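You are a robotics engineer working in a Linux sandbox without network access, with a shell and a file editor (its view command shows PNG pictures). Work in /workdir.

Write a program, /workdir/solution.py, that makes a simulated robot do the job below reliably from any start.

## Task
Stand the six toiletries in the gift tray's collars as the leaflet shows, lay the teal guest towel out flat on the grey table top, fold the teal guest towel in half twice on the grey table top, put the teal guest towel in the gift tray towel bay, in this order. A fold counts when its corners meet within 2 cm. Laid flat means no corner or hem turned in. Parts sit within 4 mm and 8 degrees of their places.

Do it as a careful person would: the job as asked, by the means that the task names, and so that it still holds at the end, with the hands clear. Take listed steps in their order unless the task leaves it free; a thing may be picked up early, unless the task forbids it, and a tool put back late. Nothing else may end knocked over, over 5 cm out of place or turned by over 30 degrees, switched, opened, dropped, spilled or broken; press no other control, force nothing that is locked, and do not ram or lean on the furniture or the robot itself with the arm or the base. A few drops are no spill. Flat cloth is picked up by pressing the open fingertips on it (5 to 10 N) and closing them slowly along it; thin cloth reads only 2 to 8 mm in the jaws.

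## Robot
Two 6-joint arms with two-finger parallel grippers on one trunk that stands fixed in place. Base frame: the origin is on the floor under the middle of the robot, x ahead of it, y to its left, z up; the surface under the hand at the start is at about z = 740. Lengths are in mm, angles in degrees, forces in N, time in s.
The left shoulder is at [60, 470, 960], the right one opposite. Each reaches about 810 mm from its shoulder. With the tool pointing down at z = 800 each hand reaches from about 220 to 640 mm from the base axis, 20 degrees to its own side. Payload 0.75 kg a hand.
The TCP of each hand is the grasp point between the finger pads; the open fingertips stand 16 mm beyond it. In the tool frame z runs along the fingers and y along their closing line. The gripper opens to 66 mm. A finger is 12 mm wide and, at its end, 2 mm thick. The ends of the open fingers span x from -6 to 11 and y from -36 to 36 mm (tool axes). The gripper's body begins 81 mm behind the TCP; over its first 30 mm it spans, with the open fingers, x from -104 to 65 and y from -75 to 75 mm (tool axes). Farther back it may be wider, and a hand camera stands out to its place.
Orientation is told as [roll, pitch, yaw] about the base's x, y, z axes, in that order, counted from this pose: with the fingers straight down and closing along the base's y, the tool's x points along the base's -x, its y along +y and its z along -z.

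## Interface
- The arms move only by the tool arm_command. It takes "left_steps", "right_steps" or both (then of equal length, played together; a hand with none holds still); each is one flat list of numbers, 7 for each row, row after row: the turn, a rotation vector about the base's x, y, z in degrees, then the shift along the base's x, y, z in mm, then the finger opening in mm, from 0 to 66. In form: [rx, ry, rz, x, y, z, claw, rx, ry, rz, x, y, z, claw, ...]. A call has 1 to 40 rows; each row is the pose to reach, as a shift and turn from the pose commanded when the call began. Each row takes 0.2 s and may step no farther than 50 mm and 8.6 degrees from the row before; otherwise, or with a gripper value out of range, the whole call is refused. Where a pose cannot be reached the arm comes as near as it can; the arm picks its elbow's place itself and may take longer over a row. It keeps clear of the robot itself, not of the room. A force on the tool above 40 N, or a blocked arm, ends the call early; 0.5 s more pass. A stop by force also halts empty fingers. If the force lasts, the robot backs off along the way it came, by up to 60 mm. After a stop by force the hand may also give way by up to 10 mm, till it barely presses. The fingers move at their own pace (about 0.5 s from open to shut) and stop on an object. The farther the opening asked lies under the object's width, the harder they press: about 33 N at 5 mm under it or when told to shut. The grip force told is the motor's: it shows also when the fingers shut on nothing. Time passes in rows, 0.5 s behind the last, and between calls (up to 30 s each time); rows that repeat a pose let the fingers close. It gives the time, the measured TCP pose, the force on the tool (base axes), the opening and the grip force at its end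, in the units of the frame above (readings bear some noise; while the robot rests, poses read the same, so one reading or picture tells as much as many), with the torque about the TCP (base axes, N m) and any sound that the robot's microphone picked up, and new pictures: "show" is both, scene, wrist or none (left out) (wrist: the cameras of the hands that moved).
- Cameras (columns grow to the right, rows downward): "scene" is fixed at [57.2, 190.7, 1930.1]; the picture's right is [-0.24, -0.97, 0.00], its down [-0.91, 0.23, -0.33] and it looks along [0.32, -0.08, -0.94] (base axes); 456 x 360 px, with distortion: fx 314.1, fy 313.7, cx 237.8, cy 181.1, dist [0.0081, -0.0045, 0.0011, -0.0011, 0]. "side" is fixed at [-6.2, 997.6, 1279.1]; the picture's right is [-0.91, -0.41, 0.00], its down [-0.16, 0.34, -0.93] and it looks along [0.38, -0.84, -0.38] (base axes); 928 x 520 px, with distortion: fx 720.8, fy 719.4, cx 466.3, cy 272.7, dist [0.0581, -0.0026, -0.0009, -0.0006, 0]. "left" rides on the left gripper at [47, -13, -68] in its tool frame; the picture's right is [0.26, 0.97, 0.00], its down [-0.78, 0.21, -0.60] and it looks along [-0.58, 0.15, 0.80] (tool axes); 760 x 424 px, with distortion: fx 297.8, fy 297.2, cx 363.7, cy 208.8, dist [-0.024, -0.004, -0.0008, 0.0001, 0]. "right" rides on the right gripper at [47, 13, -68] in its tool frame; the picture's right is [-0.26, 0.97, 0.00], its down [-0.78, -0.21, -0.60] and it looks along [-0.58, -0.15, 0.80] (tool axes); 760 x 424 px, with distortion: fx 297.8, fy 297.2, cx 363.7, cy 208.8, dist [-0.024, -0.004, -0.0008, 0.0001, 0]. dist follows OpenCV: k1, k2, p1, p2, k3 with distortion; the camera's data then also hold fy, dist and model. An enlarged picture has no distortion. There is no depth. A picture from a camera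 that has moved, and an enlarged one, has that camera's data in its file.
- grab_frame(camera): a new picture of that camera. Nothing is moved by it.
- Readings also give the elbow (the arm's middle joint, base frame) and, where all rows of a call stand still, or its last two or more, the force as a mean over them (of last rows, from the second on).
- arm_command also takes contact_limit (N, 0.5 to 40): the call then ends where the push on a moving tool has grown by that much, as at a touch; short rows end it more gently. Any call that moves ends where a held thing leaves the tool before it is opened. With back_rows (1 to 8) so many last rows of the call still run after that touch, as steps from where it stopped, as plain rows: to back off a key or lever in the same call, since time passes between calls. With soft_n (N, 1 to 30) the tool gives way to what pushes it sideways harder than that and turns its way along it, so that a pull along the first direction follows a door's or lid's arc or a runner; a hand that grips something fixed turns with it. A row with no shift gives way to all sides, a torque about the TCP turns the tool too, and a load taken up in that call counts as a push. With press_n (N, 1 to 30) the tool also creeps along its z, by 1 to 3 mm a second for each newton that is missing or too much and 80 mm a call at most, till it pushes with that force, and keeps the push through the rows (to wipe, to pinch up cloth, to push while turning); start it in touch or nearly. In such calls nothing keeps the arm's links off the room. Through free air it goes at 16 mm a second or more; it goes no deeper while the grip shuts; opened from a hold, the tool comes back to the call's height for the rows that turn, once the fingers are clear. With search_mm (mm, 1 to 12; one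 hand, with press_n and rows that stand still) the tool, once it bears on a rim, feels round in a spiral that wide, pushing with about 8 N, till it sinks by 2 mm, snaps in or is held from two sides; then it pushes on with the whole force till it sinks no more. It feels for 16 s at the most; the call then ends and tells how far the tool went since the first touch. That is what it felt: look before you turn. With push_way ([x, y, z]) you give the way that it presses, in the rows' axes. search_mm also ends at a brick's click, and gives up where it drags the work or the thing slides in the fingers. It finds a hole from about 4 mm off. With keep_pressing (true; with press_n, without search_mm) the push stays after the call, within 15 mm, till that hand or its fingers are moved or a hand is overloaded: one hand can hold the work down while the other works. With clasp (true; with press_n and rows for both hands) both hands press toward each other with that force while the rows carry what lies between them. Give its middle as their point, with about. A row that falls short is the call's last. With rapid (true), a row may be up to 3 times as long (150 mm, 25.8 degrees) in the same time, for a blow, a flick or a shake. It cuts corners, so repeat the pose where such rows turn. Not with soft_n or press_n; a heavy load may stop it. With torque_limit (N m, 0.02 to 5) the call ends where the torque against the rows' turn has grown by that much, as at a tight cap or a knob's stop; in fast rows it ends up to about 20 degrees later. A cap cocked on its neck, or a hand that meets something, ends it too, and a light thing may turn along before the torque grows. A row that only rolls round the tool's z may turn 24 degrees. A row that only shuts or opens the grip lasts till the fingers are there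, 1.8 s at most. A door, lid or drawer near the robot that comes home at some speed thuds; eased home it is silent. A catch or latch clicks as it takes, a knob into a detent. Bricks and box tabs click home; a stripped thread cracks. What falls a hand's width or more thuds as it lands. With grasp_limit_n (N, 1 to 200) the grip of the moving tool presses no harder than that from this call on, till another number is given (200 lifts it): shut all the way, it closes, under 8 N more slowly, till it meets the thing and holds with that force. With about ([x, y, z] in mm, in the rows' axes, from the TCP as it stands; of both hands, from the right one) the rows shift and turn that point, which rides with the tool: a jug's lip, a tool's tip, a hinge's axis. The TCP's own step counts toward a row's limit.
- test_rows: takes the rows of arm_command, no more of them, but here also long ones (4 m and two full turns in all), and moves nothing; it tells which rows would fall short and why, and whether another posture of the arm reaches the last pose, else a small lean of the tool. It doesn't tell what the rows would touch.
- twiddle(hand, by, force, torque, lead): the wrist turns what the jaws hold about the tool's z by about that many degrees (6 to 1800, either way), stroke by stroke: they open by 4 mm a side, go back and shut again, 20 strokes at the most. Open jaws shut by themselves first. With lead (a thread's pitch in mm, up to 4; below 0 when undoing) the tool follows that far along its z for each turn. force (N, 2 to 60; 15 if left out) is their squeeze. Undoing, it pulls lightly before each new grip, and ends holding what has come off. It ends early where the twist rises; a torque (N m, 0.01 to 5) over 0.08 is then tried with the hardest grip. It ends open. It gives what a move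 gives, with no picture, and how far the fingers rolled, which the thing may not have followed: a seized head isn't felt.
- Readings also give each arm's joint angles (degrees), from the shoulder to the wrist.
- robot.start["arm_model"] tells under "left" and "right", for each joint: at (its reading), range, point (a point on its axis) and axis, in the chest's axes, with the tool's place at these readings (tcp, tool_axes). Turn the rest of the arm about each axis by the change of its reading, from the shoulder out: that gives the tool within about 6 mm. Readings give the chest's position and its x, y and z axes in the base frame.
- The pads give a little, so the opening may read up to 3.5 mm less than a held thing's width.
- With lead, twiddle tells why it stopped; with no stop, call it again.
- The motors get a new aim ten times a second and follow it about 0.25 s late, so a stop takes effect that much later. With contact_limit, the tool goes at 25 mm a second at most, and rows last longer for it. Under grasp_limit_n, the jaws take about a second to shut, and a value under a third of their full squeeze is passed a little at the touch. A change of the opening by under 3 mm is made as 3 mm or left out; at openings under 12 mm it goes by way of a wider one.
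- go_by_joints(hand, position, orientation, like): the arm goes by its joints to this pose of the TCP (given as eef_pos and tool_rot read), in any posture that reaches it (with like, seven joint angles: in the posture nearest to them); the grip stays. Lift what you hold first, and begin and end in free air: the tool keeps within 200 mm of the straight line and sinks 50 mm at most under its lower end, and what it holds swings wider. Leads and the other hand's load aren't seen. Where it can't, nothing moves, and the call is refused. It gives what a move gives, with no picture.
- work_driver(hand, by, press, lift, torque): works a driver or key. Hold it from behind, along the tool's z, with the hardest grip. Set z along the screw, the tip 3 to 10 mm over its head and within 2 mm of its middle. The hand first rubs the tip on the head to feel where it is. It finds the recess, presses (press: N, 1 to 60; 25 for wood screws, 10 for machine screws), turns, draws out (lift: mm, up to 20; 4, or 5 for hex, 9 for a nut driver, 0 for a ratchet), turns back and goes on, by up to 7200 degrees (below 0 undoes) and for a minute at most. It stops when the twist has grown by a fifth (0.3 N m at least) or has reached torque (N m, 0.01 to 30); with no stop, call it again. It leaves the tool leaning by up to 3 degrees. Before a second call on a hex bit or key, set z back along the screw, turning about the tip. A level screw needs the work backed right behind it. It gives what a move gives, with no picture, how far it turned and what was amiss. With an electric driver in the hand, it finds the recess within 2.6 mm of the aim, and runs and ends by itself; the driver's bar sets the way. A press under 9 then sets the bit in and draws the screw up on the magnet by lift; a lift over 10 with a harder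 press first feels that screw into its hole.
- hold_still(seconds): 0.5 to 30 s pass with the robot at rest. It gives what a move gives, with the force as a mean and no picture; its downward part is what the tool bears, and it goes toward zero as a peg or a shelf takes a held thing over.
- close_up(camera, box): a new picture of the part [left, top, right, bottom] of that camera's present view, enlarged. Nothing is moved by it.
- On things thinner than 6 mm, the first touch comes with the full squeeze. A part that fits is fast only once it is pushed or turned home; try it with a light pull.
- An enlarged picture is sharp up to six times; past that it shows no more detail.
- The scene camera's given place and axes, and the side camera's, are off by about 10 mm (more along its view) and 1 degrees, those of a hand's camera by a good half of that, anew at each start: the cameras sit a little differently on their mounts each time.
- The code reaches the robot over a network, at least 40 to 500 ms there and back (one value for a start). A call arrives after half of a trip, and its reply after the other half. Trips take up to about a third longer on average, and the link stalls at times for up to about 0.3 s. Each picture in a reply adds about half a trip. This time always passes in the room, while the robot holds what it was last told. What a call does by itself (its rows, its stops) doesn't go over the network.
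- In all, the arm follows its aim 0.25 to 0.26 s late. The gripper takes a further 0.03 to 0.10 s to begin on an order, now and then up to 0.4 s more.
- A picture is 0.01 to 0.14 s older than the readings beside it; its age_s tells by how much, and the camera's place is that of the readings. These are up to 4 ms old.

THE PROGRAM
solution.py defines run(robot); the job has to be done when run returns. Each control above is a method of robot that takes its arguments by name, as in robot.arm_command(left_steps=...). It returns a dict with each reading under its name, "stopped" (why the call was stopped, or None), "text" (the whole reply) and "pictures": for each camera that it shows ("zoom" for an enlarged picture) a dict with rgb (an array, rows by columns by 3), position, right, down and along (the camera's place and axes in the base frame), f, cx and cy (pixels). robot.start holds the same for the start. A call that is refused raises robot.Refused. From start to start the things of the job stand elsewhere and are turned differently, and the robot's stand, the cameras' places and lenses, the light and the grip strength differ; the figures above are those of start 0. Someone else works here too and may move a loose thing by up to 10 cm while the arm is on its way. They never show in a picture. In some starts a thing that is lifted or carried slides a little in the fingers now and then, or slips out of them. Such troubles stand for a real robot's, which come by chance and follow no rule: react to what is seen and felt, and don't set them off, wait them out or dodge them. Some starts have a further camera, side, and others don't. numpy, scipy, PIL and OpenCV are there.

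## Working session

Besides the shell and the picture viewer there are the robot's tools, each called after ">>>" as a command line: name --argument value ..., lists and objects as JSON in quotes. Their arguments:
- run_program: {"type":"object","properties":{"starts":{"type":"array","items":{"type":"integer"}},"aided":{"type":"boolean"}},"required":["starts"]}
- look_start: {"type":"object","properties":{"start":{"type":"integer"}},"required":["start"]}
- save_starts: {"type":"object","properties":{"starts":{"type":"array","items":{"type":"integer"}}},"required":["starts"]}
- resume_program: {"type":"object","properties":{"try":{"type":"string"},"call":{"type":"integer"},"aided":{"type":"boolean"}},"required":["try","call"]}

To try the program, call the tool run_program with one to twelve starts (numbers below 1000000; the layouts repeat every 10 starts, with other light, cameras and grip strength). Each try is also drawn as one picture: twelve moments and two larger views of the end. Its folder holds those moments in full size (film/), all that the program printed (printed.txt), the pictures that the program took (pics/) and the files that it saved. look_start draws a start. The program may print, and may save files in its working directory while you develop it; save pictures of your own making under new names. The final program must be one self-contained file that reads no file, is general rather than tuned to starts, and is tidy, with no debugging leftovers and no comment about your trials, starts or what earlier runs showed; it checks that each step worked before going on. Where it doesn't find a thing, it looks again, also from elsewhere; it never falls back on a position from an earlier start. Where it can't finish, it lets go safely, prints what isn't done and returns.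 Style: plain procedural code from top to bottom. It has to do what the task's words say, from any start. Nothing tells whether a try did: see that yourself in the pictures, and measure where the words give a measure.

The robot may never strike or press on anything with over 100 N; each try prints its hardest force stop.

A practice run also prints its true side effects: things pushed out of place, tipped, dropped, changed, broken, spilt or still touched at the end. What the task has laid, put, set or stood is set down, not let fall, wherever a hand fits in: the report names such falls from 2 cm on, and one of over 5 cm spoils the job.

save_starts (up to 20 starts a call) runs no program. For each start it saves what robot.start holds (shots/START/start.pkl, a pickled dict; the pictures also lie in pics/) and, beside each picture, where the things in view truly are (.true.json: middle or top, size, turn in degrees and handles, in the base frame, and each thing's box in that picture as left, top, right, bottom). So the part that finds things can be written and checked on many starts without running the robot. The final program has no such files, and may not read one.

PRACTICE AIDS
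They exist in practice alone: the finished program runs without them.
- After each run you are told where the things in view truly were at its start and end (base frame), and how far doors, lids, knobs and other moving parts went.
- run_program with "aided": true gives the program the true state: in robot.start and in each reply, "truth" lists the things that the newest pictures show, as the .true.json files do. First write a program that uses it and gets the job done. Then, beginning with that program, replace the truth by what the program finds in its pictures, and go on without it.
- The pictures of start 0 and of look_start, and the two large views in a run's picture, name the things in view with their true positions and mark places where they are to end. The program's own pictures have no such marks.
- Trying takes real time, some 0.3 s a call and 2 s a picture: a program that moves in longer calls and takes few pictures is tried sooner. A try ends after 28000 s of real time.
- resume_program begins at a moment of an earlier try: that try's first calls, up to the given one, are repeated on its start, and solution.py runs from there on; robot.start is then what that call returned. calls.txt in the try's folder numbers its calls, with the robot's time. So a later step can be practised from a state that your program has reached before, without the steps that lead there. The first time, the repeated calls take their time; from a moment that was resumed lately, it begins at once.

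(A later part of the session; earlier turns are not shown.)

```bash
cd /workdir && ls && wc -l src/*.py && cat src/k_fold.py
```

```text
__pycache__
an1.py
an2.py
an3.py
an4.py
cal0.py
counter
dev.py
exp
kin.py
kv.py
lastpic.py
lg.sh
mk.py
mock.py
mont.py
pics
pv.py
runs
shots
solution.py
src
st.py
start0
sub.py
sv.py
sv2.py
sv3.py
t1.py
t10.py
t11.py
t12.py
t13.py
t14.py
t15.py
t16.py
t17.py
t18.py
t19.py
t2.py
t20.py
t21.py
t22.py
t23.py
t24.py
t25.py
t26.py
t27.py
t28.py
t29.py
t3.py
t30.py
t31.py
t32.py
t33.py
t34.py
t35.py
t36.py
t37.py
t38.py
t39.py
t4.py
t40.py
t41.py
t42.py
t43.py
t44.py
t45.py
t46.py
t47.py
t48.py
t49.py
t5.py
t50.py
t51.py
t52.py
t53.py
t6.py
t7.py
t8.py
t9.py
tl.sh
v
vis0.py
   268 src/a_motion.py
   268 src/b_vision.py
   116 src/c_tray.py
   246 src/d_things.py
   114 src/e_room.py
   149 src/f_survey.py
   423 src/g_items.py
   112 src/h_cloth.py
   239 src/i_hold.py
   175 src/j_flat.py
   221 src/k_fold.py
  2331 total


# ---------------------------------------------------------------- draping cloth that hangs by its crease

ALONG = block((0, 180), (0,), np.arange(-35, 43, 7))  # pinches whose fingers close along a hem
SQUARE_ON = block((-90, 90), (0,), (0, -10, 10))  # pinches whose fingers close across it
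LEANS = (68, 60, 52, 44, 36, 28)


def drape_path(pose, source, target, lean, reach):
    """The poses in which a hand lifts cloth that reaches that far down from its crease in the frame source, draws
    it down along the x of the frame target till the crease lies at that frame's point, and then backs off."""
    point, axes = chain(inverse(source), pose)
    spin, low = wrap(bearing(target[1][:, 0]) - bearing(source[1][:, 0])), 75 * heading(lean)[1] - 97 * heading(lean)[0]
    low, high = max(low + 16, 18), reach + 35

    def stage(middle, share):
        return chain((middle, turn(Z * spin * share) @ source[1]), (point, turn(Y * lean * share) @ axes))

    lifted, start = raised(source, target[0][2] + high)[0], placed(target, np.array([-reach - 14, 0, high]))
    course = (-reach - 14, reach + 18), (-reach / 2 - 20, (reach + low) / 2 + 18), (-25, low + 18), (0, low), (18, low + 22)
    return ([stage(lifted + share * (start - lifted), share) for share in np.linspace(0, 1, 5)]
            + [stage(placed(target, np.array([x, 0, z])), 1) for x, z in course])


def can_follow(hand, path, points):
    """Whether the arm can take the hand through these poses, clear of everything."""
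    return (all(slack(hand, pose) > 3 and trunk_gap(hand, pose) > 0 for pose in path[::-1])
            and np.abs(np.diff([read_joints(hand, pose) for pose in path], axis=0)).max() < 75
            and all(clearance(pose, hand_boxes(None, 30), points) > 10 for pose in path[::-1]))


def plan_drape(poses, targets, reach):
    """For hands at these poses, the paths to the one of the (cost, frame) targets where they can lean the most;
    the more they lean, the less the plies slide on each other. None if there are none."""
    points, best = obstacles(heap=False), (np.inf, None)
    middle = np.mean([point for point, _ in poses.values()], axis=0)
    line = np.cross(Z, poses["left"][0] - poses["right"][0]) if len(poses) > 1 else next(iter(poses.values()))[1][:, 1]
    for cost, target in sorted(targets, key=lambda entry: entry[0]):
        for yaw in (bearing(line), bearing(-line)):
            spin, paths = abs(wrap(yaw - bearing(target[1][:, 0]))), {}
            total = cost + spin / 45 if len(poses) == 1 or spin < 60 else np.inf
            for hand, pose in poses.items():
                for lean in (lean for lean in LEANS if total + LEANS[0] - lean < best[0] and hand not in paths):
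                    path = drape_path(pose, (middle, turn(Z * yaw)), target, lean, reach)
                    if can_follow(hand, path, points):
                        paths[hand], total = path, total + LEANS[0] - lean
                total = total if hand in paths else np.inf
            best = min(best, (total, (target, paths)), key=lambda entry: entry[0])
    return best[1]


def free_places(yaws, xs, ys, reach, half_width):
    """The frames, of these, at which cloth of that size can be drawn down on the bare table."""
    points = obstacles(heap=False)
    points, corners = points[points[:, 2] < TABLE + 45], block((-reach - 8, 10), (-half_width, half_width), (0,))
    frames = [level_pose(values) for values in block(xs, ys, yaws)]
    return [frame for frame in frames if placed(frame, corners)[:, 0].min() > S["table edge"] + 5
            and not (np.abs(placed(inverse(frame), points)[:, :2] + [reach / 2 + 8, 0]) < [reach / 2 + 32, half_width + 15]).all(1).any()]


def drape(target, paths, reach):
    """Follow the paths, and let the crease go with the lower finger at rest; tells whether the hands kept it till then."""
    stages = [dict(zip(paths, poses)) for poses in zip(*paths.values())]
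    together(*stages[:5], pace=20, rest=5)
    if not all(has_cloth(hand) for hand in paths):
        return False
    note('hangs')
    together(*stages[5:-1], pace=16)
    kept = all(has_cloth(hand) for hand in paths)
    note('laid')
    ups = {hand: path[-1][1][:, 1] * np.sign(path[-1][1][2, 1]) for hand, path in paths.items()}
    together(*({hand: shifted(hand, 3.7 * row * up) for hand, up in ups.items()} for row in range(1, 5)), widen=8)
    together(stages[-1], {hand: raised(pose, TABLE + 110) for hand, pose in stages[-1].items()}, pace=14)
    S["towel"] = at(placed(target, -reach / 2 * X), TABLE)
    note('free')
    return kept


# ---------------------------------------------------------------- folding

def midway(loop, hem):
    """The spot in the middle of a hem, known by that hem and both its corners."""
    point = (hem["ends"][0]["point"] + hem["ends"][1]["point"]) / 2
    spot = spot_on(loop, point, hem["inward"], int(hem["length"] / 4) + 20)
    return moved(spot, ((point - spot["point"]) @ hem["along"]) * hem["along"], hem["inward"])


def lopsided(hand, plies):
    """How much more of the cloth trails on one side of the raised pinch than on the other."""
    view, (tip, axes) = look(hand), hand_pose(hand)
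    ways = np.arange(-220, 221, 2.0)
    points = at(tip, TABLE + PLY * plies) + np.outer(ways, unit(axes[:, 1] * [1, 1, 0]))
    cloth = ways[sample(tint(view["rgb"], TEAL, 2.0), project(view, points[None]))[0] > 0.035]
    return (cloth.min(initial=0) + cloth.max(initial=0)) * unit(axes[:, 1] * [1, 1, 0])


def take_crease(poses, ends, gape, plies):
    """Look closely at each hand's two ends of the cloth, and pinch it up midway between them; tells whether it was caught."""
    goals, push = dict(poses), 4 + 3 * plies
    for hand in HANDS:
        S["arm"][hand]["claw"] = gape
        if hand not in poses:
            park(hand)
    for i in (0, 1):
        views = {hand: (point + 0.6 * axes[:, 1] * (axes[:, 1] @ (ends[hand][i]["point"] - point)) + 38 * Z, axes)
                 for hand, (point, axes) in poses.items()}
        if i:
            together(views, pace=30)
        for hand in poses:
            if not i:
                travel(hand, within_reach(hand, views[hand]), pace=42)
            seen = sight_vertex(hand, ends[hand][i], TABLE + PLY * (plies - 0.3))
            if seen is None:
                return False
            goals[hand] = goals[hand][0] + (seen - ends[hand][i]["point"]) / 2 + 1.5 * (plies - 1) * Z, goals[hand][1]
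    together({hand: raised(goal, TABLE + 40) for hand, goal in goals.items()}, pace=30)
    come_down(goals, gape, plies, push)
    log('   goals',[(h[0],poses[h][0][:2].round(1).tolist(),g[0].round(1).tolist(),hand_pose(h)[0].round(1).tolist()) for h,g in goals.items()])
    note('down')
    return gather({hand: 0 * X for hand in poses}, push)


def fold(poses, ends, gape, plies, targets, reach):
    """Lift the cloth by the line midway between its ends, so that the halves hang together, and draw it down at
    one of the targets. Gives that target, or None."""
    if not take_crease(poses, ends, gape, plies):
        return None
    poses = {hand: hand_pose(hand) for hand in poses}
    if len(poses) > 1:
        taut = 3 * unit(poses["left"][0] - poses["right"][0])
        poses = {hand: (point + SIDE[hand] * taut, axes) for hand, (point, axes) in poses.items()}
    note('pinched')
    together({hand: (point + 45 * Z, axes) for hand, (point, axes) in poses.items()}, pace=12)
    note('tent'); log('   lopsided',[(h[0],lopsided(h,plies)) for h in poses])
    plan = plan_drape(poses, targets, reach)
    log('   plan',plan and (plan[0][0],bearing(plan[0][1][:,0]),[round(np.degrees(np.arcsin(abs(p[-1][1][2,1])))) for p in plan[1].values()]))
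    return plan[0] if plan and drape(*plan, reach) else None


def side_hold(loop, hems):
    """The poses in which the hands can pinch the middles of the left and the right hem."""
    found = two_pinches(dict(left=midway(loop, hems[3]), right=midway(loop, hems[1])), 18, ALONG)
    return found and found[1]


def fold_once(loop, hems):
    """Fold the flat towel in half, its long hems on each other."""
    places = free_places((0, 170, 180, 190), np.arange(335, 456, 15), np.arange(35, 141, 15), 138, 178)
    targets = [(abs(wrap(bearing(axes[:, 0]), 180)) / 4 + length(point - [410, 110, TABLE]) / 30, (point, axes)) for point, axes in places]
    return fold(side_hold(loop, hems), dict(left=hems[3]["ends"], right=hems[1]["ends"][::-1]), 40.0, 1, targets, 138)


def scoops(spot):
    """The poses in which the right hand can take the folded towel by this spot on its crease, the best first."""
    for dip in DIPS:
        options = [(cost + 50 - dip, pose) for cost, pose in pinches("right", spot, BITE[0] - 8, SQUARE_ON, dip)]
        if options and pinches("right", spot, BITE[0] - 30, SQUARE_ON[::3], 17):
            return [(cost, (point, axes)) for cost, (point, axes) in options]
    return []


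DIPS = [40, 33]
BITE = [42, 18]


def fold_again(loop, hems):
    """Fold the doubled towel end on end, and lay it with its crease where the right hand can take it."""
    ends, sides = [midway(loop, hem) for hem in hems[1::2]], [midway(loop, hem) for hem in hems[::2]]
    along, middle = unit(ends[1]["point"] - ends[0]["point"]), (sides[0]["point"] + sides[1]["point"]) / 2
    middle += along * (((ends[0]["point"] + ends[1]["point"]) / 2 - middle) @ along)
    park("right")
    options = pinches("left", dict(point=middle, inward=np.cross(along, Z)), 0, ALONG)
    targets = []
    for point, axes in free_places(np.arange(180, 271, 15), np.arange(330, 431, 20), np.arange(20, 181, 20), 155, 80):
        costs = [min([cost for cost, _ in scoops(dict(point=point + shift, inward=-axes[:, 0]))] + [np.inf])
                 for shift in (12 * X + 12 * Y, -8 * X)]
        targets += [(max(costs) / 2, (point, axes))] * bool(max(costs) < np.inf)
    return options and fold(dict(left=options[0][1]), dict(left=ends), 60.0, 2, targets, 155)


# ---------------------------------------------------------------- into the tray

def scoop(spot):
    """Take all four plies by their crease. The hand rolls while it closes, so that the outer finger stays on the
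    table and gets under them. Tells whether they were caught."""
    options = scoops(spot)
    if not options:
        return False
    bite, height = BITE
    axes = options[0][1][1]
    jaws = unit(axes[:, 1] * [1, 1, 0]) * np.sign(axes[:, 1] @ spot["inward"])
    steepest = np.degrees(np.arcsin(abs(axes[2, 1])))

    def rolled(inner, width):
        dip, hinge = min(np.degrees(np.arcsin(height / width)), steepest), np.cross(jaws, Z)
        return inner - turn(hinge * dip) @ jaws * width / 2, turn(hinge * (dip - steepest)) @ axes

    point, start = rolled(spot["point"] + bite * spot["inward"] + height * Z, 62)
    if not touch_cloth(dict(right=(point - 7 * Z, start)), dict(right=spot), 62.0, 4):
        return False
    note('scoop down')
    inner = hand_pose("right")[0] + 31 * start[:, 1] * np.sign(start[:, 1] @ jaws)
    go("right", *(rolled(inner, width) for width in range(58, 25, -4)), widen=-4, press_n=8, push_way=[0, 0, -1])
    return gather(dict(right=jaws), 8)


def lay_in():
    """Carry the towel that the right hand holds by its crease over the tray, and draw it down in the towel bay."""
    here, ahead = hand_pose("right")[0], bearing(S["tray"][1][:, 0])
    spin = ahead - yaw_of("right")
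    sweep(dict(right=[at(here, TABLE + 200)]), pace=18)
    sweep(dict(right=[placed(S["tray"], np.array([BAY - 40, 40, 250]))]), spin, pace=25, rest=3)
    note('over bay')
    if not follow_tray(look("right"), 8):
        regain_tray()
    targets = [(0, chain(S["tray"], (np.array([BAY + aside, way * 80, TRAY_FLOOR]), turn(Z * 90 * way))))
               for way in (-1, 1) for aside in (0, -8)]
    plan = has_cloth("right") and plan_drape(dict(right=hand_pose("right")), targets, 150)
    log('   plan',plan and (plan[0][0],bearing(plan[0][1][:,0]),[round(np.degrees(np.arcsin(abs(p[-1][1][2,1])))) for p in plan[1].values()]))
    return plan and drape(*plan, 150)
```

```bash
cd /workdir && cat src/a_motion.py
```

```text
"""Pack the gift tray: six toiletries into their collars, then the towel spread, folded and laid in.

Lengths are in mm and angles in degrees, in the base frame. A pose is a pair (point, axes).
A hand's pose is that of the point midway between its fingertips.
"""
import cv2
import numpy as np
from scipy.optimize import least_squares
from scipy.spatial import ConvexHull

HANDS = ("left", "right")
SIDE = {"left": 1, "right": -1}
OTHER = {"left": "right", "right": "left"}
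TABLE = 740.0
X, Y, Z = np.eye(3)
S = {}  # all that is measured during the job


class GiveUp(Exception):
    """A step that did not work, however it was tried."""


# ---------------------------------------------------------------- geometry

def turn(vector):
    return cv2.Rodrigues(np.radians(np.asarray(vector, float)))[0]


def turn_of(axes):
    return np.degrees(cv2.Rodrigues(axes)[0].ravel())


def length(v):
    return float(np.linalg.norm(v))


def unit(v):
    return v / (np.linalg.norm(v, axis=-1, keepdims=True) + 1e-9)


def wrap(angle, period=360):
    return (angle + period / 2) % period - period / 2


def bearing(v):
    return float(np.degrees(np.arctan2(v[1], v[0])))


def heading(yaw):
    return turn(Z * yaw)[:, 0]


def at(point, z):
    return np.array([point[0], point[1], z], float)


def chain(a, b):
    """The pose b, given in the frame a, in the frame that a is given in."""
    return a[0] + a[1] @ b[0], a[1] @ b[1]


def inverse(pose):
    return -pose[1].T @ pose[0], pose[1].T


def placed(pose, points):
    return pose[0] + points @ pose[1].T


def nudged(pose, step):
    """The pose turned about its own point by step[:3] and shifted by step[3:]."""
    return pose[0] + step[3:], turn(step[:3]) @ pose[1]


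def step_between(a, b):
    return np.r_[turn_of(b[1] @ a[1].T), b[0] - a[0]]


def attitude(yaw, tilt=0.0, roll=0.0):
    """Tool axes of a hand that faces yaw, its fingers leaning forward from straight down by tilt."""
    return turn(Z * yaw) @ turn(-Y * tilt) @ turn(X * roll) @ np.diag([-1.0, 1.0, -1.0])


# ---------------------------------------------------------------- the arms

TIP = 16.0  # from the TCP to the fingertips
PAD_MIDDLE = 2.0 * X  # the pads lie a little beside the tool's axis
FOREARM_TO_TOOL = np.array([[0.0, 0, 1], [0, 1, 0], [-1, 0, 0]])
JOINT_LOW = np.array([-170, -88, -76, -170, 15, -170])
JOINT_HIGH = np.array([170, 78, 75, 170, 123, 170])
FRICTION_LAG = np.array([0.27, 0.56, 0.49, 0.15, 0.14, 0.32])  # how far a moving joint trails its aim


def set_up_arms(robot):
    S.update(robot=robot, reply=robot.start, arm={}, held={})
    chest = np.array(robot.start["chest position"])
    for hand in HANDS:
        model = robot.start["arm_model"][hand]
        shoulder, elbow, wrist = (np.array(model["point"][i]) for i in (1, 3, 5))
        S["arm"][hand] = dict(
            shoulder=chest + shoulder,
            links=(length(elbow - shoulder), length(wrist - elbow), length(model["tcp"] - wrist) + TIP),
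            offsets=np.zeros(6), lag=np.zeros(6), claw=66.0)


def forward(hand, q):
    """The hand's pose at these joint angles."""
    arm = S["arm"][hand]
    upper, fore, tool = arm["links"]
    waist = turn(Z * q[0])
    forearm = waist @ turn(Y * (q[1] + q[2]))
    axes = forearm @ turn(X * q[3]) @ turn(Y * q[4]) @ turn(X * q[5]) @ FOREARM_TO_TOOL
    elbow = arm["shoulder"] + upper * (waist @ turn(Y * q[1]))[:, 2]
    return elbow + fore * forearm[:, 0] + tool * axes[:, 2], axes


def joints(hand, pose):
    """The joint angles that give the pose, or that come nearest to it."""
    arm = S["arm"][hand]
    upper, fore, tool = arm["links"]
    wrist = pose[0] - tool * pose[1][:, 2] - arm["shoulder"]
    span = length(wrist)
    at_shoulder = np.degrees(np.arccos(np.clip((upper**2 + span**2 - fore**2) / (2 * upper * span), -1, 1)))
    at_elbow = np.degrees(np.arccos(np.clip((upper**2 + fore**2 - span**2) / (2 * upper * fore), -1, 1)))
    q = [bearing(wrist), bearing([wrist[2], length(wrist[:2])]) - at_shoulder, 90 - at_elbow]
    m = (turn(Z * q[0]) @ turn(Y * (q[1] + q[2]))).T @ pose[1] @ FOREARM_TO_TOOL.T
    bend = np.degrees(np.arccos(np.clip(m[0, 0], -1, 1)))
    return np.array(q + [bearing([-m[2, 0], m[1, 0]]), bend, bearing([m[0, 2], m[0, 1]])])


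def true_pose(hand, q):
    """Where the hand really is when its joints read q."""
    point, axes = forward(hand, q + S["arm"][hand]["offsets"])
    return point + axes @ PAD_MIDDLE, axes


def read_joints(hand, pose):
    """What the joints read when the hand really is at the pose."""
    return joints(hand, (pose[0] - pose[1] @ PAD_MIDDLE, pose[1])) - S["arm"][hand]["offsets"]


def slack(hand, pose):
    """How far the joints are from their nearest limit at the pose; negative if it is out of reach."""
    q = read_joints(hand, pose)
    return float(min((q - JOINT_LOW).min(), (JOINT_HIGH - q).min()))


def joints_now(hand):
    roll, pitch, yaw = S["reply"][hand + "_tool_rot"]
    axes = attitude(yaw, -pitch, roll)
    return joints(hand, (np.array(S["reply"][hand + "_eef_pos"]) + TIP * axes[:, 2], axes))


def hand_pose(hand):
    return true_pose(hand, joints_now(hand))


def opening(hand):
    return S["reply"][hand + "_opening"]


def force(hand):
    return np.array(S["reply"][hand + "_ft_force"])


def command(**arguments):
    S["reply"] = S["robot"].arm_command(**arguments)
    return S["reply"]["stopped"]


def tcp_step(hand, q_from, q_to):
    """The turn and shift of a row that takes the joints from one reading to another."""
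    (a, a_axes), (b, b_axes) = forward(hand, q_from), forward(hand, q_to)
    return step_between((a - TIP * a_axes[:, 2], a_axes), (b - TIP * b_axes[:, 2], b_axes))


def within_reach(hand, pose):
    """The pose, drawn toward the shoulder if the arm is too short for it."""
    upper, fore, tool = S["arm"][hand]["links"]
    wrist = pose[0] - tool * pose[1][:, 2] - S["arm"][hand]["shoulder"]
    return pose[0] - unit(wrist) * max(0, length(wrist) - 0.989 * (upper + fore)), pose[1]


def joint_track(hand, poses, counts):
    """Joint readings along straight lines through the poses, and each joint's lag on the way."""
    q, lag, start = joints_now(hand), S["arm"][hand]["lag"], hand_pose(hand)
    track = []
    for pose, count in zip(poses, counts):
        step = step_between(start, pose)
        for i in range(1, count + 1):
            q_next = read_joints(hand, within_reach(hand, nudged(start, step * i / count)))
            moving = np.abs(q_next - q) > 0.04
            lag = np.where(moving, np.sign(q_next - q) * FRICTION_LAG, lag)
            q = np.where(moving, q_next, q)
            track.append((q_next, lag))
        start = pose
    return track


def eased(tracks, aims):
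    """The tracks, with further rows wherever one would step farther than a row may."""
    result = {hand: [] for hand in tracks}
    for i in range(len(next(iter(tracks.values())))):
        steps = [tcp_step(hand, aims[hand], sum(track[i])) for hand, track in tracks.items()]
        parts = 1 + int(max(max(length(step[:3]) / 8.2, length(step[3:]) / 48) for step in steps))
        for hand, track in tracks.items():
            q, lag = track[i]
            result[hand] += [(aim - lag, lag) for aim in np.linspace(aims[hand], q + lag, parts + 1)[1:]]
        aims = {hand: sum(track[i]) for hand, track in tracks.items()}
    return result


def move(paths, pace=32.0, rest=0, widen=0.0, **options):
    """Take each hand through its list of poses, all in step, at pace mm a row, leading the aim by the joints'
    friction, while the fingers part by widen mm a row. Returns why the move was stopped, or None."""
    spans = []
    for hand, poses in paths.items():
        steps = [step_between(a, b) for a, b in zip([hand_pose(hand)] + poses, poses)]
        spans.append([max(length(s[3:]) / pace, length(s[:3]) / min(6.0, 2 + pace / 5)) for s in steps])
    counts = np.maximum(np.ceil(np.max(spans, axis=0)), 1).astype(int)
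    tracks = {hand: joint_track(hand, poses, counts) for hand, poses in paths.items()}
    aims = {hand: joints_now(hand) + S["arm"][hand]["lag"] for hand in paths}
    tracks = eased({hand: track + track[-1:] * rest for hand, track in tracks.items()}, aims)
    for first in range(0, len(next(iter(tracks.values()))), 40):
        rows, before = {}, {hand: joints_now(hand) for hand in paths}
        for hand, track in tracks.items():
            rows[hand + "_steps"] = []
            for q, lag in track[first:first + 40]:
                S["arm"][hand]["claw"] = np.clip(S["arm"][hand]["claw"] + widen, 0, 66)
                rows[hand + "_steps"] += [float(v) for v in (*tcp_step(hand, aims[hand], q + lag), S["arm"][hand]["claw"])]
        stopped = command(**rows, **options)
        for hand, track in tracks.items():
            q, lag = track[first:first + 40][-1]
            aims[hand] = q + lag
            short = np.clip(q + lag - joints_now(hand), -FRICTION_LAG, FRICTION_LAG)
            far = np.abs(joints_now(hand) - before[hand]) > 0.15
            S["arm"][hand]["lag"] = np.zeros(6) if stopped else np.where(far, lag, short)
        if stopped:
            return stopped
    return None


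def go(hand, *poses, **options):
    return move({hand: list(poses)}, **options)


def settle(goals, within=1.5, tries=4):
    """Correct the hands until they rest that near their goals; height counts for less."""
    for _ in range(tries):
        off = {hand: [goal] for hand, goal in goals.items()
               if length((step_between(hand_pose(hand), goal) * [1, 1, 1, 1, 1, 0.4])) > within}
        if not off or move(off, pace=10):
            return


def shifted(hand, shift):
    point, axes = hand_pose(hand)
    return point + shift, axes


def set_claws(openings, rows=2, **options):
    """Take the fingers to these openings, evenly over that many rows."""
    steps = {}
    for hand, width in openings.items():
        widths = [*np.linspace(min(66, max(0, opening(hand))), width, rows)[1:], width]
        steps[hand + "_steps"] = [float(v) for w in widths for v in (0, 0, 0, 0, 0, 0, w)]
        S["arm"][hand]["claw"] = float(width)
    return command(**steps, **options)
```

```bash
cd /workdir && cat src/e_room.py src/h_cloth.py src/i_hold.py
```

```text
# ---------------------------------------------------------------- keeping clear

PALM = np.array([[(-104, -75, -127), (65, 75, -97)], [(-145, -75, -240), (65, 75, -127)],
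                 [(30, -35, -100), (65, 35, -68)]], float)
FINGER = np.array([[(-9, 0, -20), (10, 6, 0)], [(-14, 0, -50), (18, 14, -20)], [(-23, 0, -97), (30, 28, -50)]], float)
PALM_CORNERS = np.concatenate([block(*box.T) for box in PALM])
PALM_SKIN = np.concatenate([block(*np.linspace(*box, 4).T) for box in PALM])
HAND_CORE = np.array([[x, side * y, z] for x, y, z in ((0, 22, -25), (0, 42, -115), (-35, 35, -195)) for side in (-1, 1)])


def hand_boxes(hand, width):
    """Boxes that enclose the hand and what it holds, in sets, each with its frame in the hand's."""
    finger = FINGER + Y * width / 2
    sets = [((np.zeros(3), np.eye(3)), np.concatenate([PALM, finger, np.sort(finger * [1, -1, 1], axis=1)]))]
    if hand in S["held"]:
        name, grip = S["held"][hand]
        sets.append((grip, np.array([[item_points(name).min(0), item_points(name).max(0)]])))
    return sets


def obstacles(but=None, heap=True):
    """Points on all that stands on the table."""
    points = [leaflet_points(), placed(S["tray"], frame_edges(0, TRAY_HALF, TRAY_HALF, TRAY_RIM, 1, 12)[0])]
    for name, pose in S["item"].items():
        if name != but and name not in [held for held, _ in S["held"].values()]:
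            skin = block(np.linspace(-26, 26, 6), (-12, 12), (70,)) if name == "soap" else item_points(name)[::4]
            points += [placed(pose, skin * [1, 1, share]) for share in (1, 0.75, 0.5, 0.2)]
    return np.concatenate(points + [S["heap"]] * heap)


def clearance(pose, boxes, points):
    """The least distance from the boxes at the pose to the points, and from the palm to the table."""
    least = placed(pose, PALM_CORNERS)[:, 2].min() - TABLE
    for frame, bounds in boxes:
        local = placed(inverse(chain(pose, frame)), points)
        local = local[np.abs(local).max(1) < 330]
        gaps = np.maximum(np.maximum(bounds[:, :1] - local, local - bounds[:, 1:]), 0)
        least = min(least, np.sqrt(np.square(gaps).sum(-1).min(initial=1e4)))
    return least


def other_hand(hand):
    return placed(hand_pose(OTHER[hand]), PALM_SKIN)


def trunk_gap(hand, pose):
    """How much nearer the hand may come to the robot's own trunk, in front of it or above it."""
    core, palm = placed(forward(hand, read_joints(hand, pose)), HAND_CORE), placed(pose, PALM_CORNERS)
    return min(np.maximum(core[:, 0] - 218, core[:, 2] - 900).min(), np.maximum(palm[:, 0] - 135, palm[:, 2] - 960).min())


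def raised(pose, z):
    return at(pose[0], max(z, pose[0][2])), pose[1]


def facing(hand, point):
    """The yaw of the hand when its arm points straight at the point."""
    return bearing(point - S["arm"][hand]["shoulder"])


def route_margin(hand, start, route, boxes, points):
    """The least clearance along the straight lines through the poses; negative if the arm cannot follow."""
    least, q = 100.0, read_joints(hand, start)
    for pose in route:
        step = step_between(start, pose)
        count = int(max(length(step[3:]) / 15, length(step[:3]) / 6)) + 1
        for i in range(1, count + 1):
            here = nudged(start, step * i / count)
            q, before = read_joints(hand, here), q
            if slack(hand, here) < -1 or np.abs(q - before).max() > 40:
                return -1.0
            least = min(least, clearance(here, boxes, points), trunk_gap(hand, here) + 30)
        start = pose
    return least


def route_to(hand, goal):
    """The simplest way to the goal that keeps well clear of everything, or else the clearest."""
    start, boxes, points = hand_pose(hand), hand_boxes(hand, S["arm"][hand]["claw"]), np.r_[obstacles(), other_hand(hand)]
    wanted = min(30.0, *(0.9 * min(clearance(pose, boxes, points), trunk_gap(hand, pose) + 30) for pose in (start, goal)))
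    swung = true_pose(hand, (joints_now(hand) + read_joints(hand, goal)) / 2)
    shoulder = S["arm"][hand]["shoulder"]
    near = shoulder + 360 * heading(facing(hand, swung[0])), attitude(facing(hand, swung[0]))
    routes = [[goal], [swung, goal]]
    for z in (890, 940, 1060):
        ends = raised(start, z), raised(goal, z)
        routes += [[ends[0], *middle, ends[1], goal] for middle in ([], [raised(swung, z)], [(at(near[0], z), near[1])])]
    margins = []
    for route in routes:
        margins.append(route_margin(hand, start, route, boxes, points))
        if margins[-1] >= max(wanted, 1):
            break
    if max(margins) < 0 or clearance(goal, boxes, obstacles(heap=False)) <= 0:
        raise GiveUp("the %s hand has no clear way" % hand)
    return routes[len(margins) - 1 - int(np.argmax(margins[::-1]))]


def travel(hand, goal, **options):
    return go(hand, *route_to(hand, goal), **options)


def park(hand):
    """Take the hand out of the other's way and out of the pictures."""
    goal = at(S["arm"][hand]["shoulder"] + [235, 20 * SIDE[hand], 0], 1040), attitude(0)
    if length(hand_pose(hand)[0] - goal[0]) > 40:
        travel(hand, goal, pace=42)


def pose_to_see(hand, target, axes, distance):
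    """The pose with these axes in which the hand's camera has the target just above the fingertips."""
    eye, lens_axes = S["camera"][hand]["given"]
    return target - axes @ (eye + distance * unit(lens_axes[:, 2] - 0.2 * lens_axes[:, 1])), axes


# ---------------------------------------------------------------- the towel's outline

TOWEL, PLY = (292.0, 351.0), 6.0


def outline_of(cloth, low, cell):
    """Points 2 mm apart around a map's patch, anticlockwise."""
    contour = max(cv2.findContours(cloth.astype(np.uint8), cv2.RETR_EXTERNAL, cv2.CHAIN_APPROX_NONE)[0], key=len)
    loop = low + cell * contour[:, 0, ::-1]
    loop = (np.roll(loop, 1, axis=0) + loop + np.roll(loop, -1, axis=0)) / 3
    loop = np.r_[loop, loop[:1]]
    way = np.r_[0, np.cumsum(np.linalg.norm(np.diff(loop, axis=0), axis=1))]
    marks = np.arange(0, way[-1], 2.0)
    return np.c_[np.interp(marks, way, loop[:, 0]), np.interp(marks, way, loop[:, 1]), np.full(len(marks), TABLE)]


def area_of(loop):
    """The share of the whole towel's area that the outline holds."""
    return cv2.contourArea(loop[:, :2].astype(np.float32)) / np.prod(TOWEL)


def spot_on(loop, point, inward, reach=28):
    """The outline's spot nearest to the point, with the direction inward and that many points of the rim either side."""
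    rim = np.roll(loop, reach - np.linalg.norm(loop - point, axis=1).argmin(), axis=0)[:2 * reach + 1]
    return dict(point=rim[reach], inward=inward, rim=rim - rim[reach])


def moved(spot, shift, inward):
    """A spot beside this one that is known by the same rim."""
    return dict(point=spot["point"] + shift, inward=inward, rim=spot["rim"] - shift)


def sharpened(vertex):
    """The vertex as the crossing of the two straight hems beside it, if it is a square corner."""
    arms = vertex["rim"][20::-1], vertex["rim"][36:]
    (a, b), (along_a, along_b) = (arm.mean(0) for arm in arms), (unit(arm[-7:].mean(0) - arm[:7].mean(0)) for arm in arms)
    sine = np.cross(along_b, along_a)[2]
    shift = a + along_a * np.cross(along_b, b - a)[2] / max(sine, 0.1)
    if sine < 0.93 or length(shift) > 11:
        return dict(vertex, square=False)
    steps = np.arange(0.0, 57, 2)[:, None]
    return dict(vertex, square=True, point=vertex["point"] + shift, rim=np.r_[along_a * steps[:0:-1], along_b * steps])


def vertices(loop, bluntest=150):
    """The outline's convex spots, each also with its index and its angle."""
    ahead, behind = (np.roll(loop, shift, axis=0) - loop for shift in (-18, 18))
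    angles = np.degrees(np.arctan2(np.cross(ahead, behind)[:, 2], np.sum(ahead * behind, 1))) % 360
    least = np.min([np.roll(angles, shift) for shift in range(-12, 13)], axis=0)
    return [sharpened(dict(spot_on(loop, loop[i], unit(unit(ahead[i]) + unit(behind[i]))), index=i, angle=angles[i]))
            for i in np.flatnonzero((angles == least) & (angles < bluntest))]


def hems_of(loop):
    """The straight stretches of the outline between two vertices, each with its ends, direction, length and bulge."""
    corners, hems = vertices(loop), []
    for first, last in zip(corners, corners[1:] + corners[:1]):
        run = np.roll(loop, -first["index"], axis=0)[:(last["index"] - first["index"]) % len(loop) + 1]
        span = last["point"] - first["point"]
        hem = dict(ends=(first, last), middle=run[len(run) // 2], along=unit(span), inward=np.cross(Z, unit(span)),
                   length=length(span), bulge=np.abs(np.cross(run - first["point"], unit(span))[:, 2]).max())
        if hem["bulge"] < 22 and hem["length"] > 90:
            hems.append(hem)
    return hems


def oblong(loop):
    """The near, right, far and left hem, if the outline has four straight ones with square corners; else None."""
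    hems = hems_of(loop)
    if len(hems) != 4 or not all(end["square"] for hem in hems for end in hem["ends"]):
        return None
    first = int(np.argmax([hem["inward"][0] for hem in hems]))
    return hems[first:] + hems[:first]


def shade(views, points, inward):
    """How much darker it is just outside the points than just inside them, as at a ply's edge that faces a camera."""
    darker = []
    for view in views:
        green = np.where(behind_fingers(view), np.nan, view["rgb"][..., 1]).astype(np.float32)
        outside, inside = (sample(green, project(view, points + offset * inward)) for offset in (-3, 6))
        darker.append(np.nan_to_num(1 - outside / (inside + 1)))
    return np.max(darker, axis=0)


def stand_off(middle):
    """Open both hands and take them high up on either side of the point, looking at it."""
    for hand in HANDS:
        S["arm"][hand]["claw"] = 66.0
    move({hand: [raised(hand_pose(hand), 880)] for hand in HANDS}, pace=42)
    for hand in HANDS if middle[1] > 0 else HANDS[::-1]:
        y = np.clip(middle[1], -120, 150) + SIDE[hand] * 290
        travel(hand, (np.array([np.clip(middle[0] - 60, 290, 330), y, 1130]), attitude(-SIDE[hand] * 88, 10)), pace=42)


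def survey_towel():
    """Both hands' views of the towel, and its outline."""
    for _ in range(3):
        stand_off(S["towel"])
        views = [look(hand) for hand in HANDS]
        cloth = towel_map(views, TABLE + PLY / 2, 2.0)
        if cloth.sum() < 1000:
            cloth = towel_map([look("scene")], TABLE + PLY, 2.0)
            if cloth.sum() < 1000:
                break
            views = []
        last, S["towel"] = S["towel"], at(MAP_LOW + 2.0 * np.argwhere(cloth).mean(0), TABLE)
        if views and length(S["towel"] - last) < 110:
            return views, outline_of(cloth, MAP_LOW, 2.0)
    raise GiveUp("the towel is nowhere to be seen")


# ---------------------------------------------------------------- holding cloth

ANY_WAY = block((0, 180), (0, -15, 15, -30, 30, -45, 45), (-30, -15, 0, 15, 30, 42))  # facing, askew and tilt of a pinch
ACROSS = block((-90, 90), np.arange(-40, 41, 10), (-15, 0, 15, 25, 33, 40))


def sight_vertex(hand, vertex, z):
    """Where the hand's camera has the vertex from close by; None if it is not there."""
    view, rim = look(hand), vertex["rim"]
    teal = np.minimum(tint(view["rgb"], TEAL, 2.0), 0.09) + np.where(behind_fingers(view), np.nan, 0).astype(np.float32)
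    along = unit(rim[6:] - rim[:-6])
    pose, share, _ = fit_edges(view, (at(vertex["point"], z), np.eye(3)),
                               lambda _: [(teal, 0.02, rim[3:-3], along, np.cross(along, Z))],
                               (16, 10, 6, 4), [0.05, 0.05, 3, 12, 12, 0.05], within=3)
    return at(pose[0], TABLE) if share > 0.4 else None


def yaw_of(hand):
    """Where the hand would face if it stood upright, counted on from where its arm points."""
    point, axes = hand_pose(hand)
    lean = np.cross(axes[:, 2], -Z)
    axes = turn(unit(lean) * np.degrees(np.arccos(-axes[2, 2]))) @ axes
    return facing(hand, point) + wrap(bearing(-axes[:, 0]) - facing(hand, point))


def leaning(hand, point, yaw, points):
    """The pose at the point, facing yaw, that leans no more than reach and room ask for."""
    outward, best = heading(facing(hand, point)), (-np.inf, None)
    for lean in range(0, 76, 5):
        for way in (outward, -X, X) if lean else (X,):
            pose = point, turn(np.cross(way, Z) * lean) @ attitude(yaw)
            margin = min(slack(hand, pose) - 10, trunk_gap(hand, pose) - 5, clearance(pose, hand_boxes(None, 10), points) - 12)
            best = max(best, (margin, pose), key=lambda entry: entry[0])
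        if best[0] > 0:
            break
    return best[1]


def over(pose, height=70):
    """The pose from which the hand sees the spot that it is to pinch."""
    return pose[0] + height * Z + (0.2 * height) * unit(pose[1][:, 0] * [1, 1, 0]), pose[1]


def pinches(hand, vertex, inset, ways=ANY_WAY, dip=0):
    """The poses in which the hand can pinch the cloth that far in from the vertex, as (cost, pose), the best first."""
    point, found = at(vertex["point"] + inset * vertex["inward"], TABLE + PLY), []
    points = np.r_[obstacles(heap=False), other_hand(hand)]
    for about, askew, tilt in ways:
        pose = point, turn(np.cross(vertex["inward"], Z) * dip) @ attitude(bearing(vertex["inward"]) + about + askew, tilt)
        spare = min(slack(hand, pose), slack(hand, over(pose)))
        if spare > 4 and min(trunk_gap(hand, pose), trunk_gap(hand, over(pose))) > 0:
            room = min(clearance(here, hand_boxes(None, 66), points) for here in (pose, over(pose)))
            if room > 5:
                found.append((abs(askew) / 15 + abs(tilt) / 20 + abs(read_joints(hand, pose)[5]) / 90
                              + max(0, 10 - spare) / 4 + max(0, 20 - room) / 8, pose))
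    return sorted(found, key=lambda entry: entry[0])


def hands_apart(poses):
    """The gap between the two hands at these poses."""
    return clearance(poses["left"], hand_boxes(None, 66), placed(poses["right"], PALM_SKIN))


def two_pinches(pair, *how):
    """The best poses for the left and the right hand on these two vertices, as (cost, poses); None if there are none."""
    options = [(a[0] + b[0], dict(left=a[1], right=b[1]))
               for b in pinches("right", pair["right"], *how)[:12] for a in pinches("left", pair["left"], *how)[:12]]
    for cost, poses in sorted(options, key=lambda entry: entry[0]):
        if hands_apart(poses) > 25 and hands_apart({hand: over(pose) for hand, pose in poses.items()}) > 15:
            return cost, poses
    return None


def best_pair(pairs, *how):
    """Of these (cost, spot, spot), the pair that the hands can best pinch, as (poses, spots); None if there is none."""
    best = np.inf, None
    for cost, *spots in sorted(pairs, key=lambda entry: entry[0]):
        pair = dict(zip(HANDS, sorted(spots, key=lambda spot: -spot["point"][1])))
        found = cost < best[0] and two_pinches(pair, *how)
        if found and cost + found[0] < best[0]:
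            best = cost + found[0], (found[1], pair)
    return best[1]


def together(*stages, **options):
    """Take the hands through these stages, each of which has a pose for each hand; go on if cloth slips from one."""
    for _ in range(3):
        stopped = move({hand: [stage[hand] for stage in stages] for hand in stages[0]}, **options)
        if "held thing" not in (stopped or ""):
            break
        gaps = [sum(length(pose[0] - hand_pose(hand)[0]) for hand, pose in stage.items()) for stage in stages]
        stages = stages[int(np.argmin(gaps)):]


def has_cloth(hand):
    return S["arm"][hand]["claw"] == 0 and opening(hand) > 1.0


def along_jaws(hand, way):
    """The part of a level direction that lies along the fingers' closing line."""
    line = unit(hand_pose(hand)[1][:, 1] * [1, 1, 0])
    return line * (line @ unit(way * [1, 1, 0]))


def press(slides, widths, push):
    """Press the fingertips on the cloth while they go through these openings and each hand follows them along its slide."""
    command(press_n=push, push_way=[0, 0, -1], **{hand + "_steps": [
        float(v) for width in widths for v in (0, 0, 0, *slide * (widths[0] - width) / 2, width)] for hand, slide in slides.items()})


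def come_down(goals, gape, plies, push):
    """Set the fingertips, that far apart, on that many plies."""
    for hand in goals:
        S["arm"][hand]["claw"] = gape
    above = {hand: (point + (10 + PLY * plies) * Z, axes) for hand, (point, axes) in goals.items()}
    together(above, pace=16)
    settle(above, within=2.5, tries=2)
    together(goals, pace=6)
    press({hand: 0 * X for hand in goals}, [gape] * 5, push)


def touch_cloth(goals, spots, gape, plies):
    """Look again at each hand's spot and press the open fingertips on the cloth there. Gives for each hand how far
    from its spot the inner finger is, or None if the cloth is not there."""
    for hand in HANDS:
        if hand not in goals and not has_cloth(hand):
            park(hand)
    try:
        for hand, pose in goals.items():
            S["arm"][hand]["claw"] = 66.0
            travel(hand, over(pose), pace=42)
    except GiveUp:
        return None
    seen = {hand: sight_vertex(hand, spots[hand], TABLE + PLY * (plies - 0.5)) for hand in goals}
    if any(point is None for point in seen.values()):
        return None
    come_down({hand: (point + seen[hand] - spots[hand]["point"] + 3 * (plies - 1) * Z, axes)
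               for hand, (point, axes) in goals.items()}, gape, plies, 7 + (plies > 1))
    offsets = {}
    for hand in goals:
        tip = hand_pose(hand)[0]
        close = sight_vertex(hand, dict(spots[hand], point=seen[hand]), tip[2] + PLY * plies / 3)
        offsets[hand] = tip + gape / 2 * unit(along_jaws(hand, spots[hand]["inward"])) - (seen[hand] if close is None else close)
    return offsets


def gather(slides, push):
    """Close the pressed fingertips along the cloth; tells whether all these hands caught it, and if not, lets go."""
    press(slides, [*np.linspace(S["arm"][next(iter(slides))]["claw"], 0, 9), 0], push)
    set_claws({hand: 0 for hand in slides})
    for hand in slides:
        S["arm"][hand]["lag"] = np.zeros(6)
    if all(has_cloth(hand) for hand in slides):
        return True
    release({hand: -slide for hand, slide in slides.items()})
    return False


def pinch(goals, spots, gape=40.0, plies=1):
    """Pinch the cloth up at each hand's spot. On several plies, and toward another hand, the inner finger stays
    where it is and pins the cloth. Gives how far from its spot that finger pressed, or None if nothing was caught."""
    offsets = touch_cloth(goals, spots, gape, plies)
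    middle = np.mean([point for point, _ in goals.values()], axis=0)
    slides = {hand: spots[hand]["inward"] if plies > 1 else along_jaws(hand, middle - goals[hand][0]) for hand in goals}
    return offsets if offsets and gather(slides, 7 + (plies > 1)) else None


def choose_place():
    """Settle the flat towel's lane and the x of its near hem, so that the right hand can best reach its far hem."""
    places = []
    for y, near, _ in block(np.arange(100, 161, 15), np.maximum((230, 221, 212), S["table edge"] + 12), (0,)):
        spots = [dict(point=np.array([near + TOWEL[0] + farther, y + aside - 150, TABLE]), inward=-X)
                 for farther, aside in ((-8, 0), (0, 0), (10, -8), (10, 8))]
        costs = [min([cost for cost, _ in pinches("right", spot, 8, ACROSS)] + [15]) for spot in spots]
        places.append((np.mean(costs) - near / 15, y, near))
    S["place"] = min(places)[1:]


def sweep(paths, spin=0.0, **options):
    """Take the fingertips, which hold cloth, through these points, and turn the hands by spin as far as they can."""
    points, poses = obstacles(heap=False), {}
    corners = {hand: [hand_pose(hand)[0], *path] for hand, path in paths.items()}
    counts = np.max([np.linalg.norm(np.diff(path, axis=0), axis=1) for path in corners.values()], axis=0) // 60 + 1
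    for hand, path in corners.items():
        spots = np.concatenate([np.linspace(a, b, int(count) + 1)[1:] for a, b, count in zip(path, path[1:], counts)])
        ahead = facing(hand, path[-1])
        yaws = np.linspace(yaw_of(hand), np.clip(yaw_of(hand) + spin, ahead - 145, ahead + 145), len(spots) + 1)[1:]
        poses[hand] = [leaning(hand, spot, yaw, points) for spot, yaw in zip(spots, yaws)]
    together(*(dict(zip(poses, stage)) for stage in zip(*poses.values())), **options)


def release(ways, comb=0, height=70):
    """Open the hands, each shifting its way so that the finger behind stays where it is. Let that finger comb
    the hem out by that many mm, and lift the hands off."""
    together(*({hand: shifted(hand, (4.5 * way + 0.7 * Z) * row) for hand, way in ways.items()} for row in range(1, 5)),
             widen=10.5)
    if comb:
        together({hand: shifted(hand, comb * way + 4 * Z) for hand, way in ways.items()}, pace=8)
    together({hand: shifted(hand, height * Z) for hand in ways}, pace=15)


def abreast(gap, *stages):
    """Paths for both hands, that far apart on either side of the towel's lane, through these (x, height)."""
    return {hand: [np.array([x, S["place"][0] + SIDE[hand] * gap / 2, TABLE + height]) for x, height in stages]
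            for hand in HANDS}


def lift_abreast(gap, height):
    """Lift the cloth that both hands hold over the lane, turning them about their middle; tells whether both kept it."""
    left, right = (hand_pose(hand)[0] + 110 * Z for hand in HANDS)
    (y, near), middle, span = S["place"], (left + right) / 2, left - right
    spin, shift = 90 - bearing(span), np.array([near + 110, y, TABLE + height]) - middle
    change = gap * heading(bearing(span)) - span
    sweep({hand: [middle + share * shift + SIDE[hand] * turn(Z * spin * share) @ (span + share * change) / 2
                  for share in (0, 0.25, 0.5, 0.75, 1)] for hand in HANDS}, spin, pace=26)
    return all(has_cloth(hand) for hand in HANDS)


def spread_out(gap, away):
    """Lift the cloth that both hands hold and draw it down on the table, away from the robot or toward it.
    Tells whether both hands kept it to the end."""
    y, near = S["place"]
    if away:
        start, end = near - 5, near + 278
        way = (start + 50, 220), (end - 30, 50)
    else:
        start, end = near + 302, near + 19
        way = (start - 85, 227), (end + 35, 50)
    if not lift_abreast(gap - 12, 360):
        return False
    sweep(abreast(gap, (start, 300), (start, 268)), pace=22, rest=5)
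    if not all(has_cloth(hand) for hand in HANDS):
        return False
    sweep(abreast(gap, *way, (end, 12)), pace=30)
    release({hand: along_jaws(hand, SIDE[hand] * Y) for hand in HANDS})
    S.update(towel=np.array([near + 150, y, TABLE]), laid=end)
    return True
```

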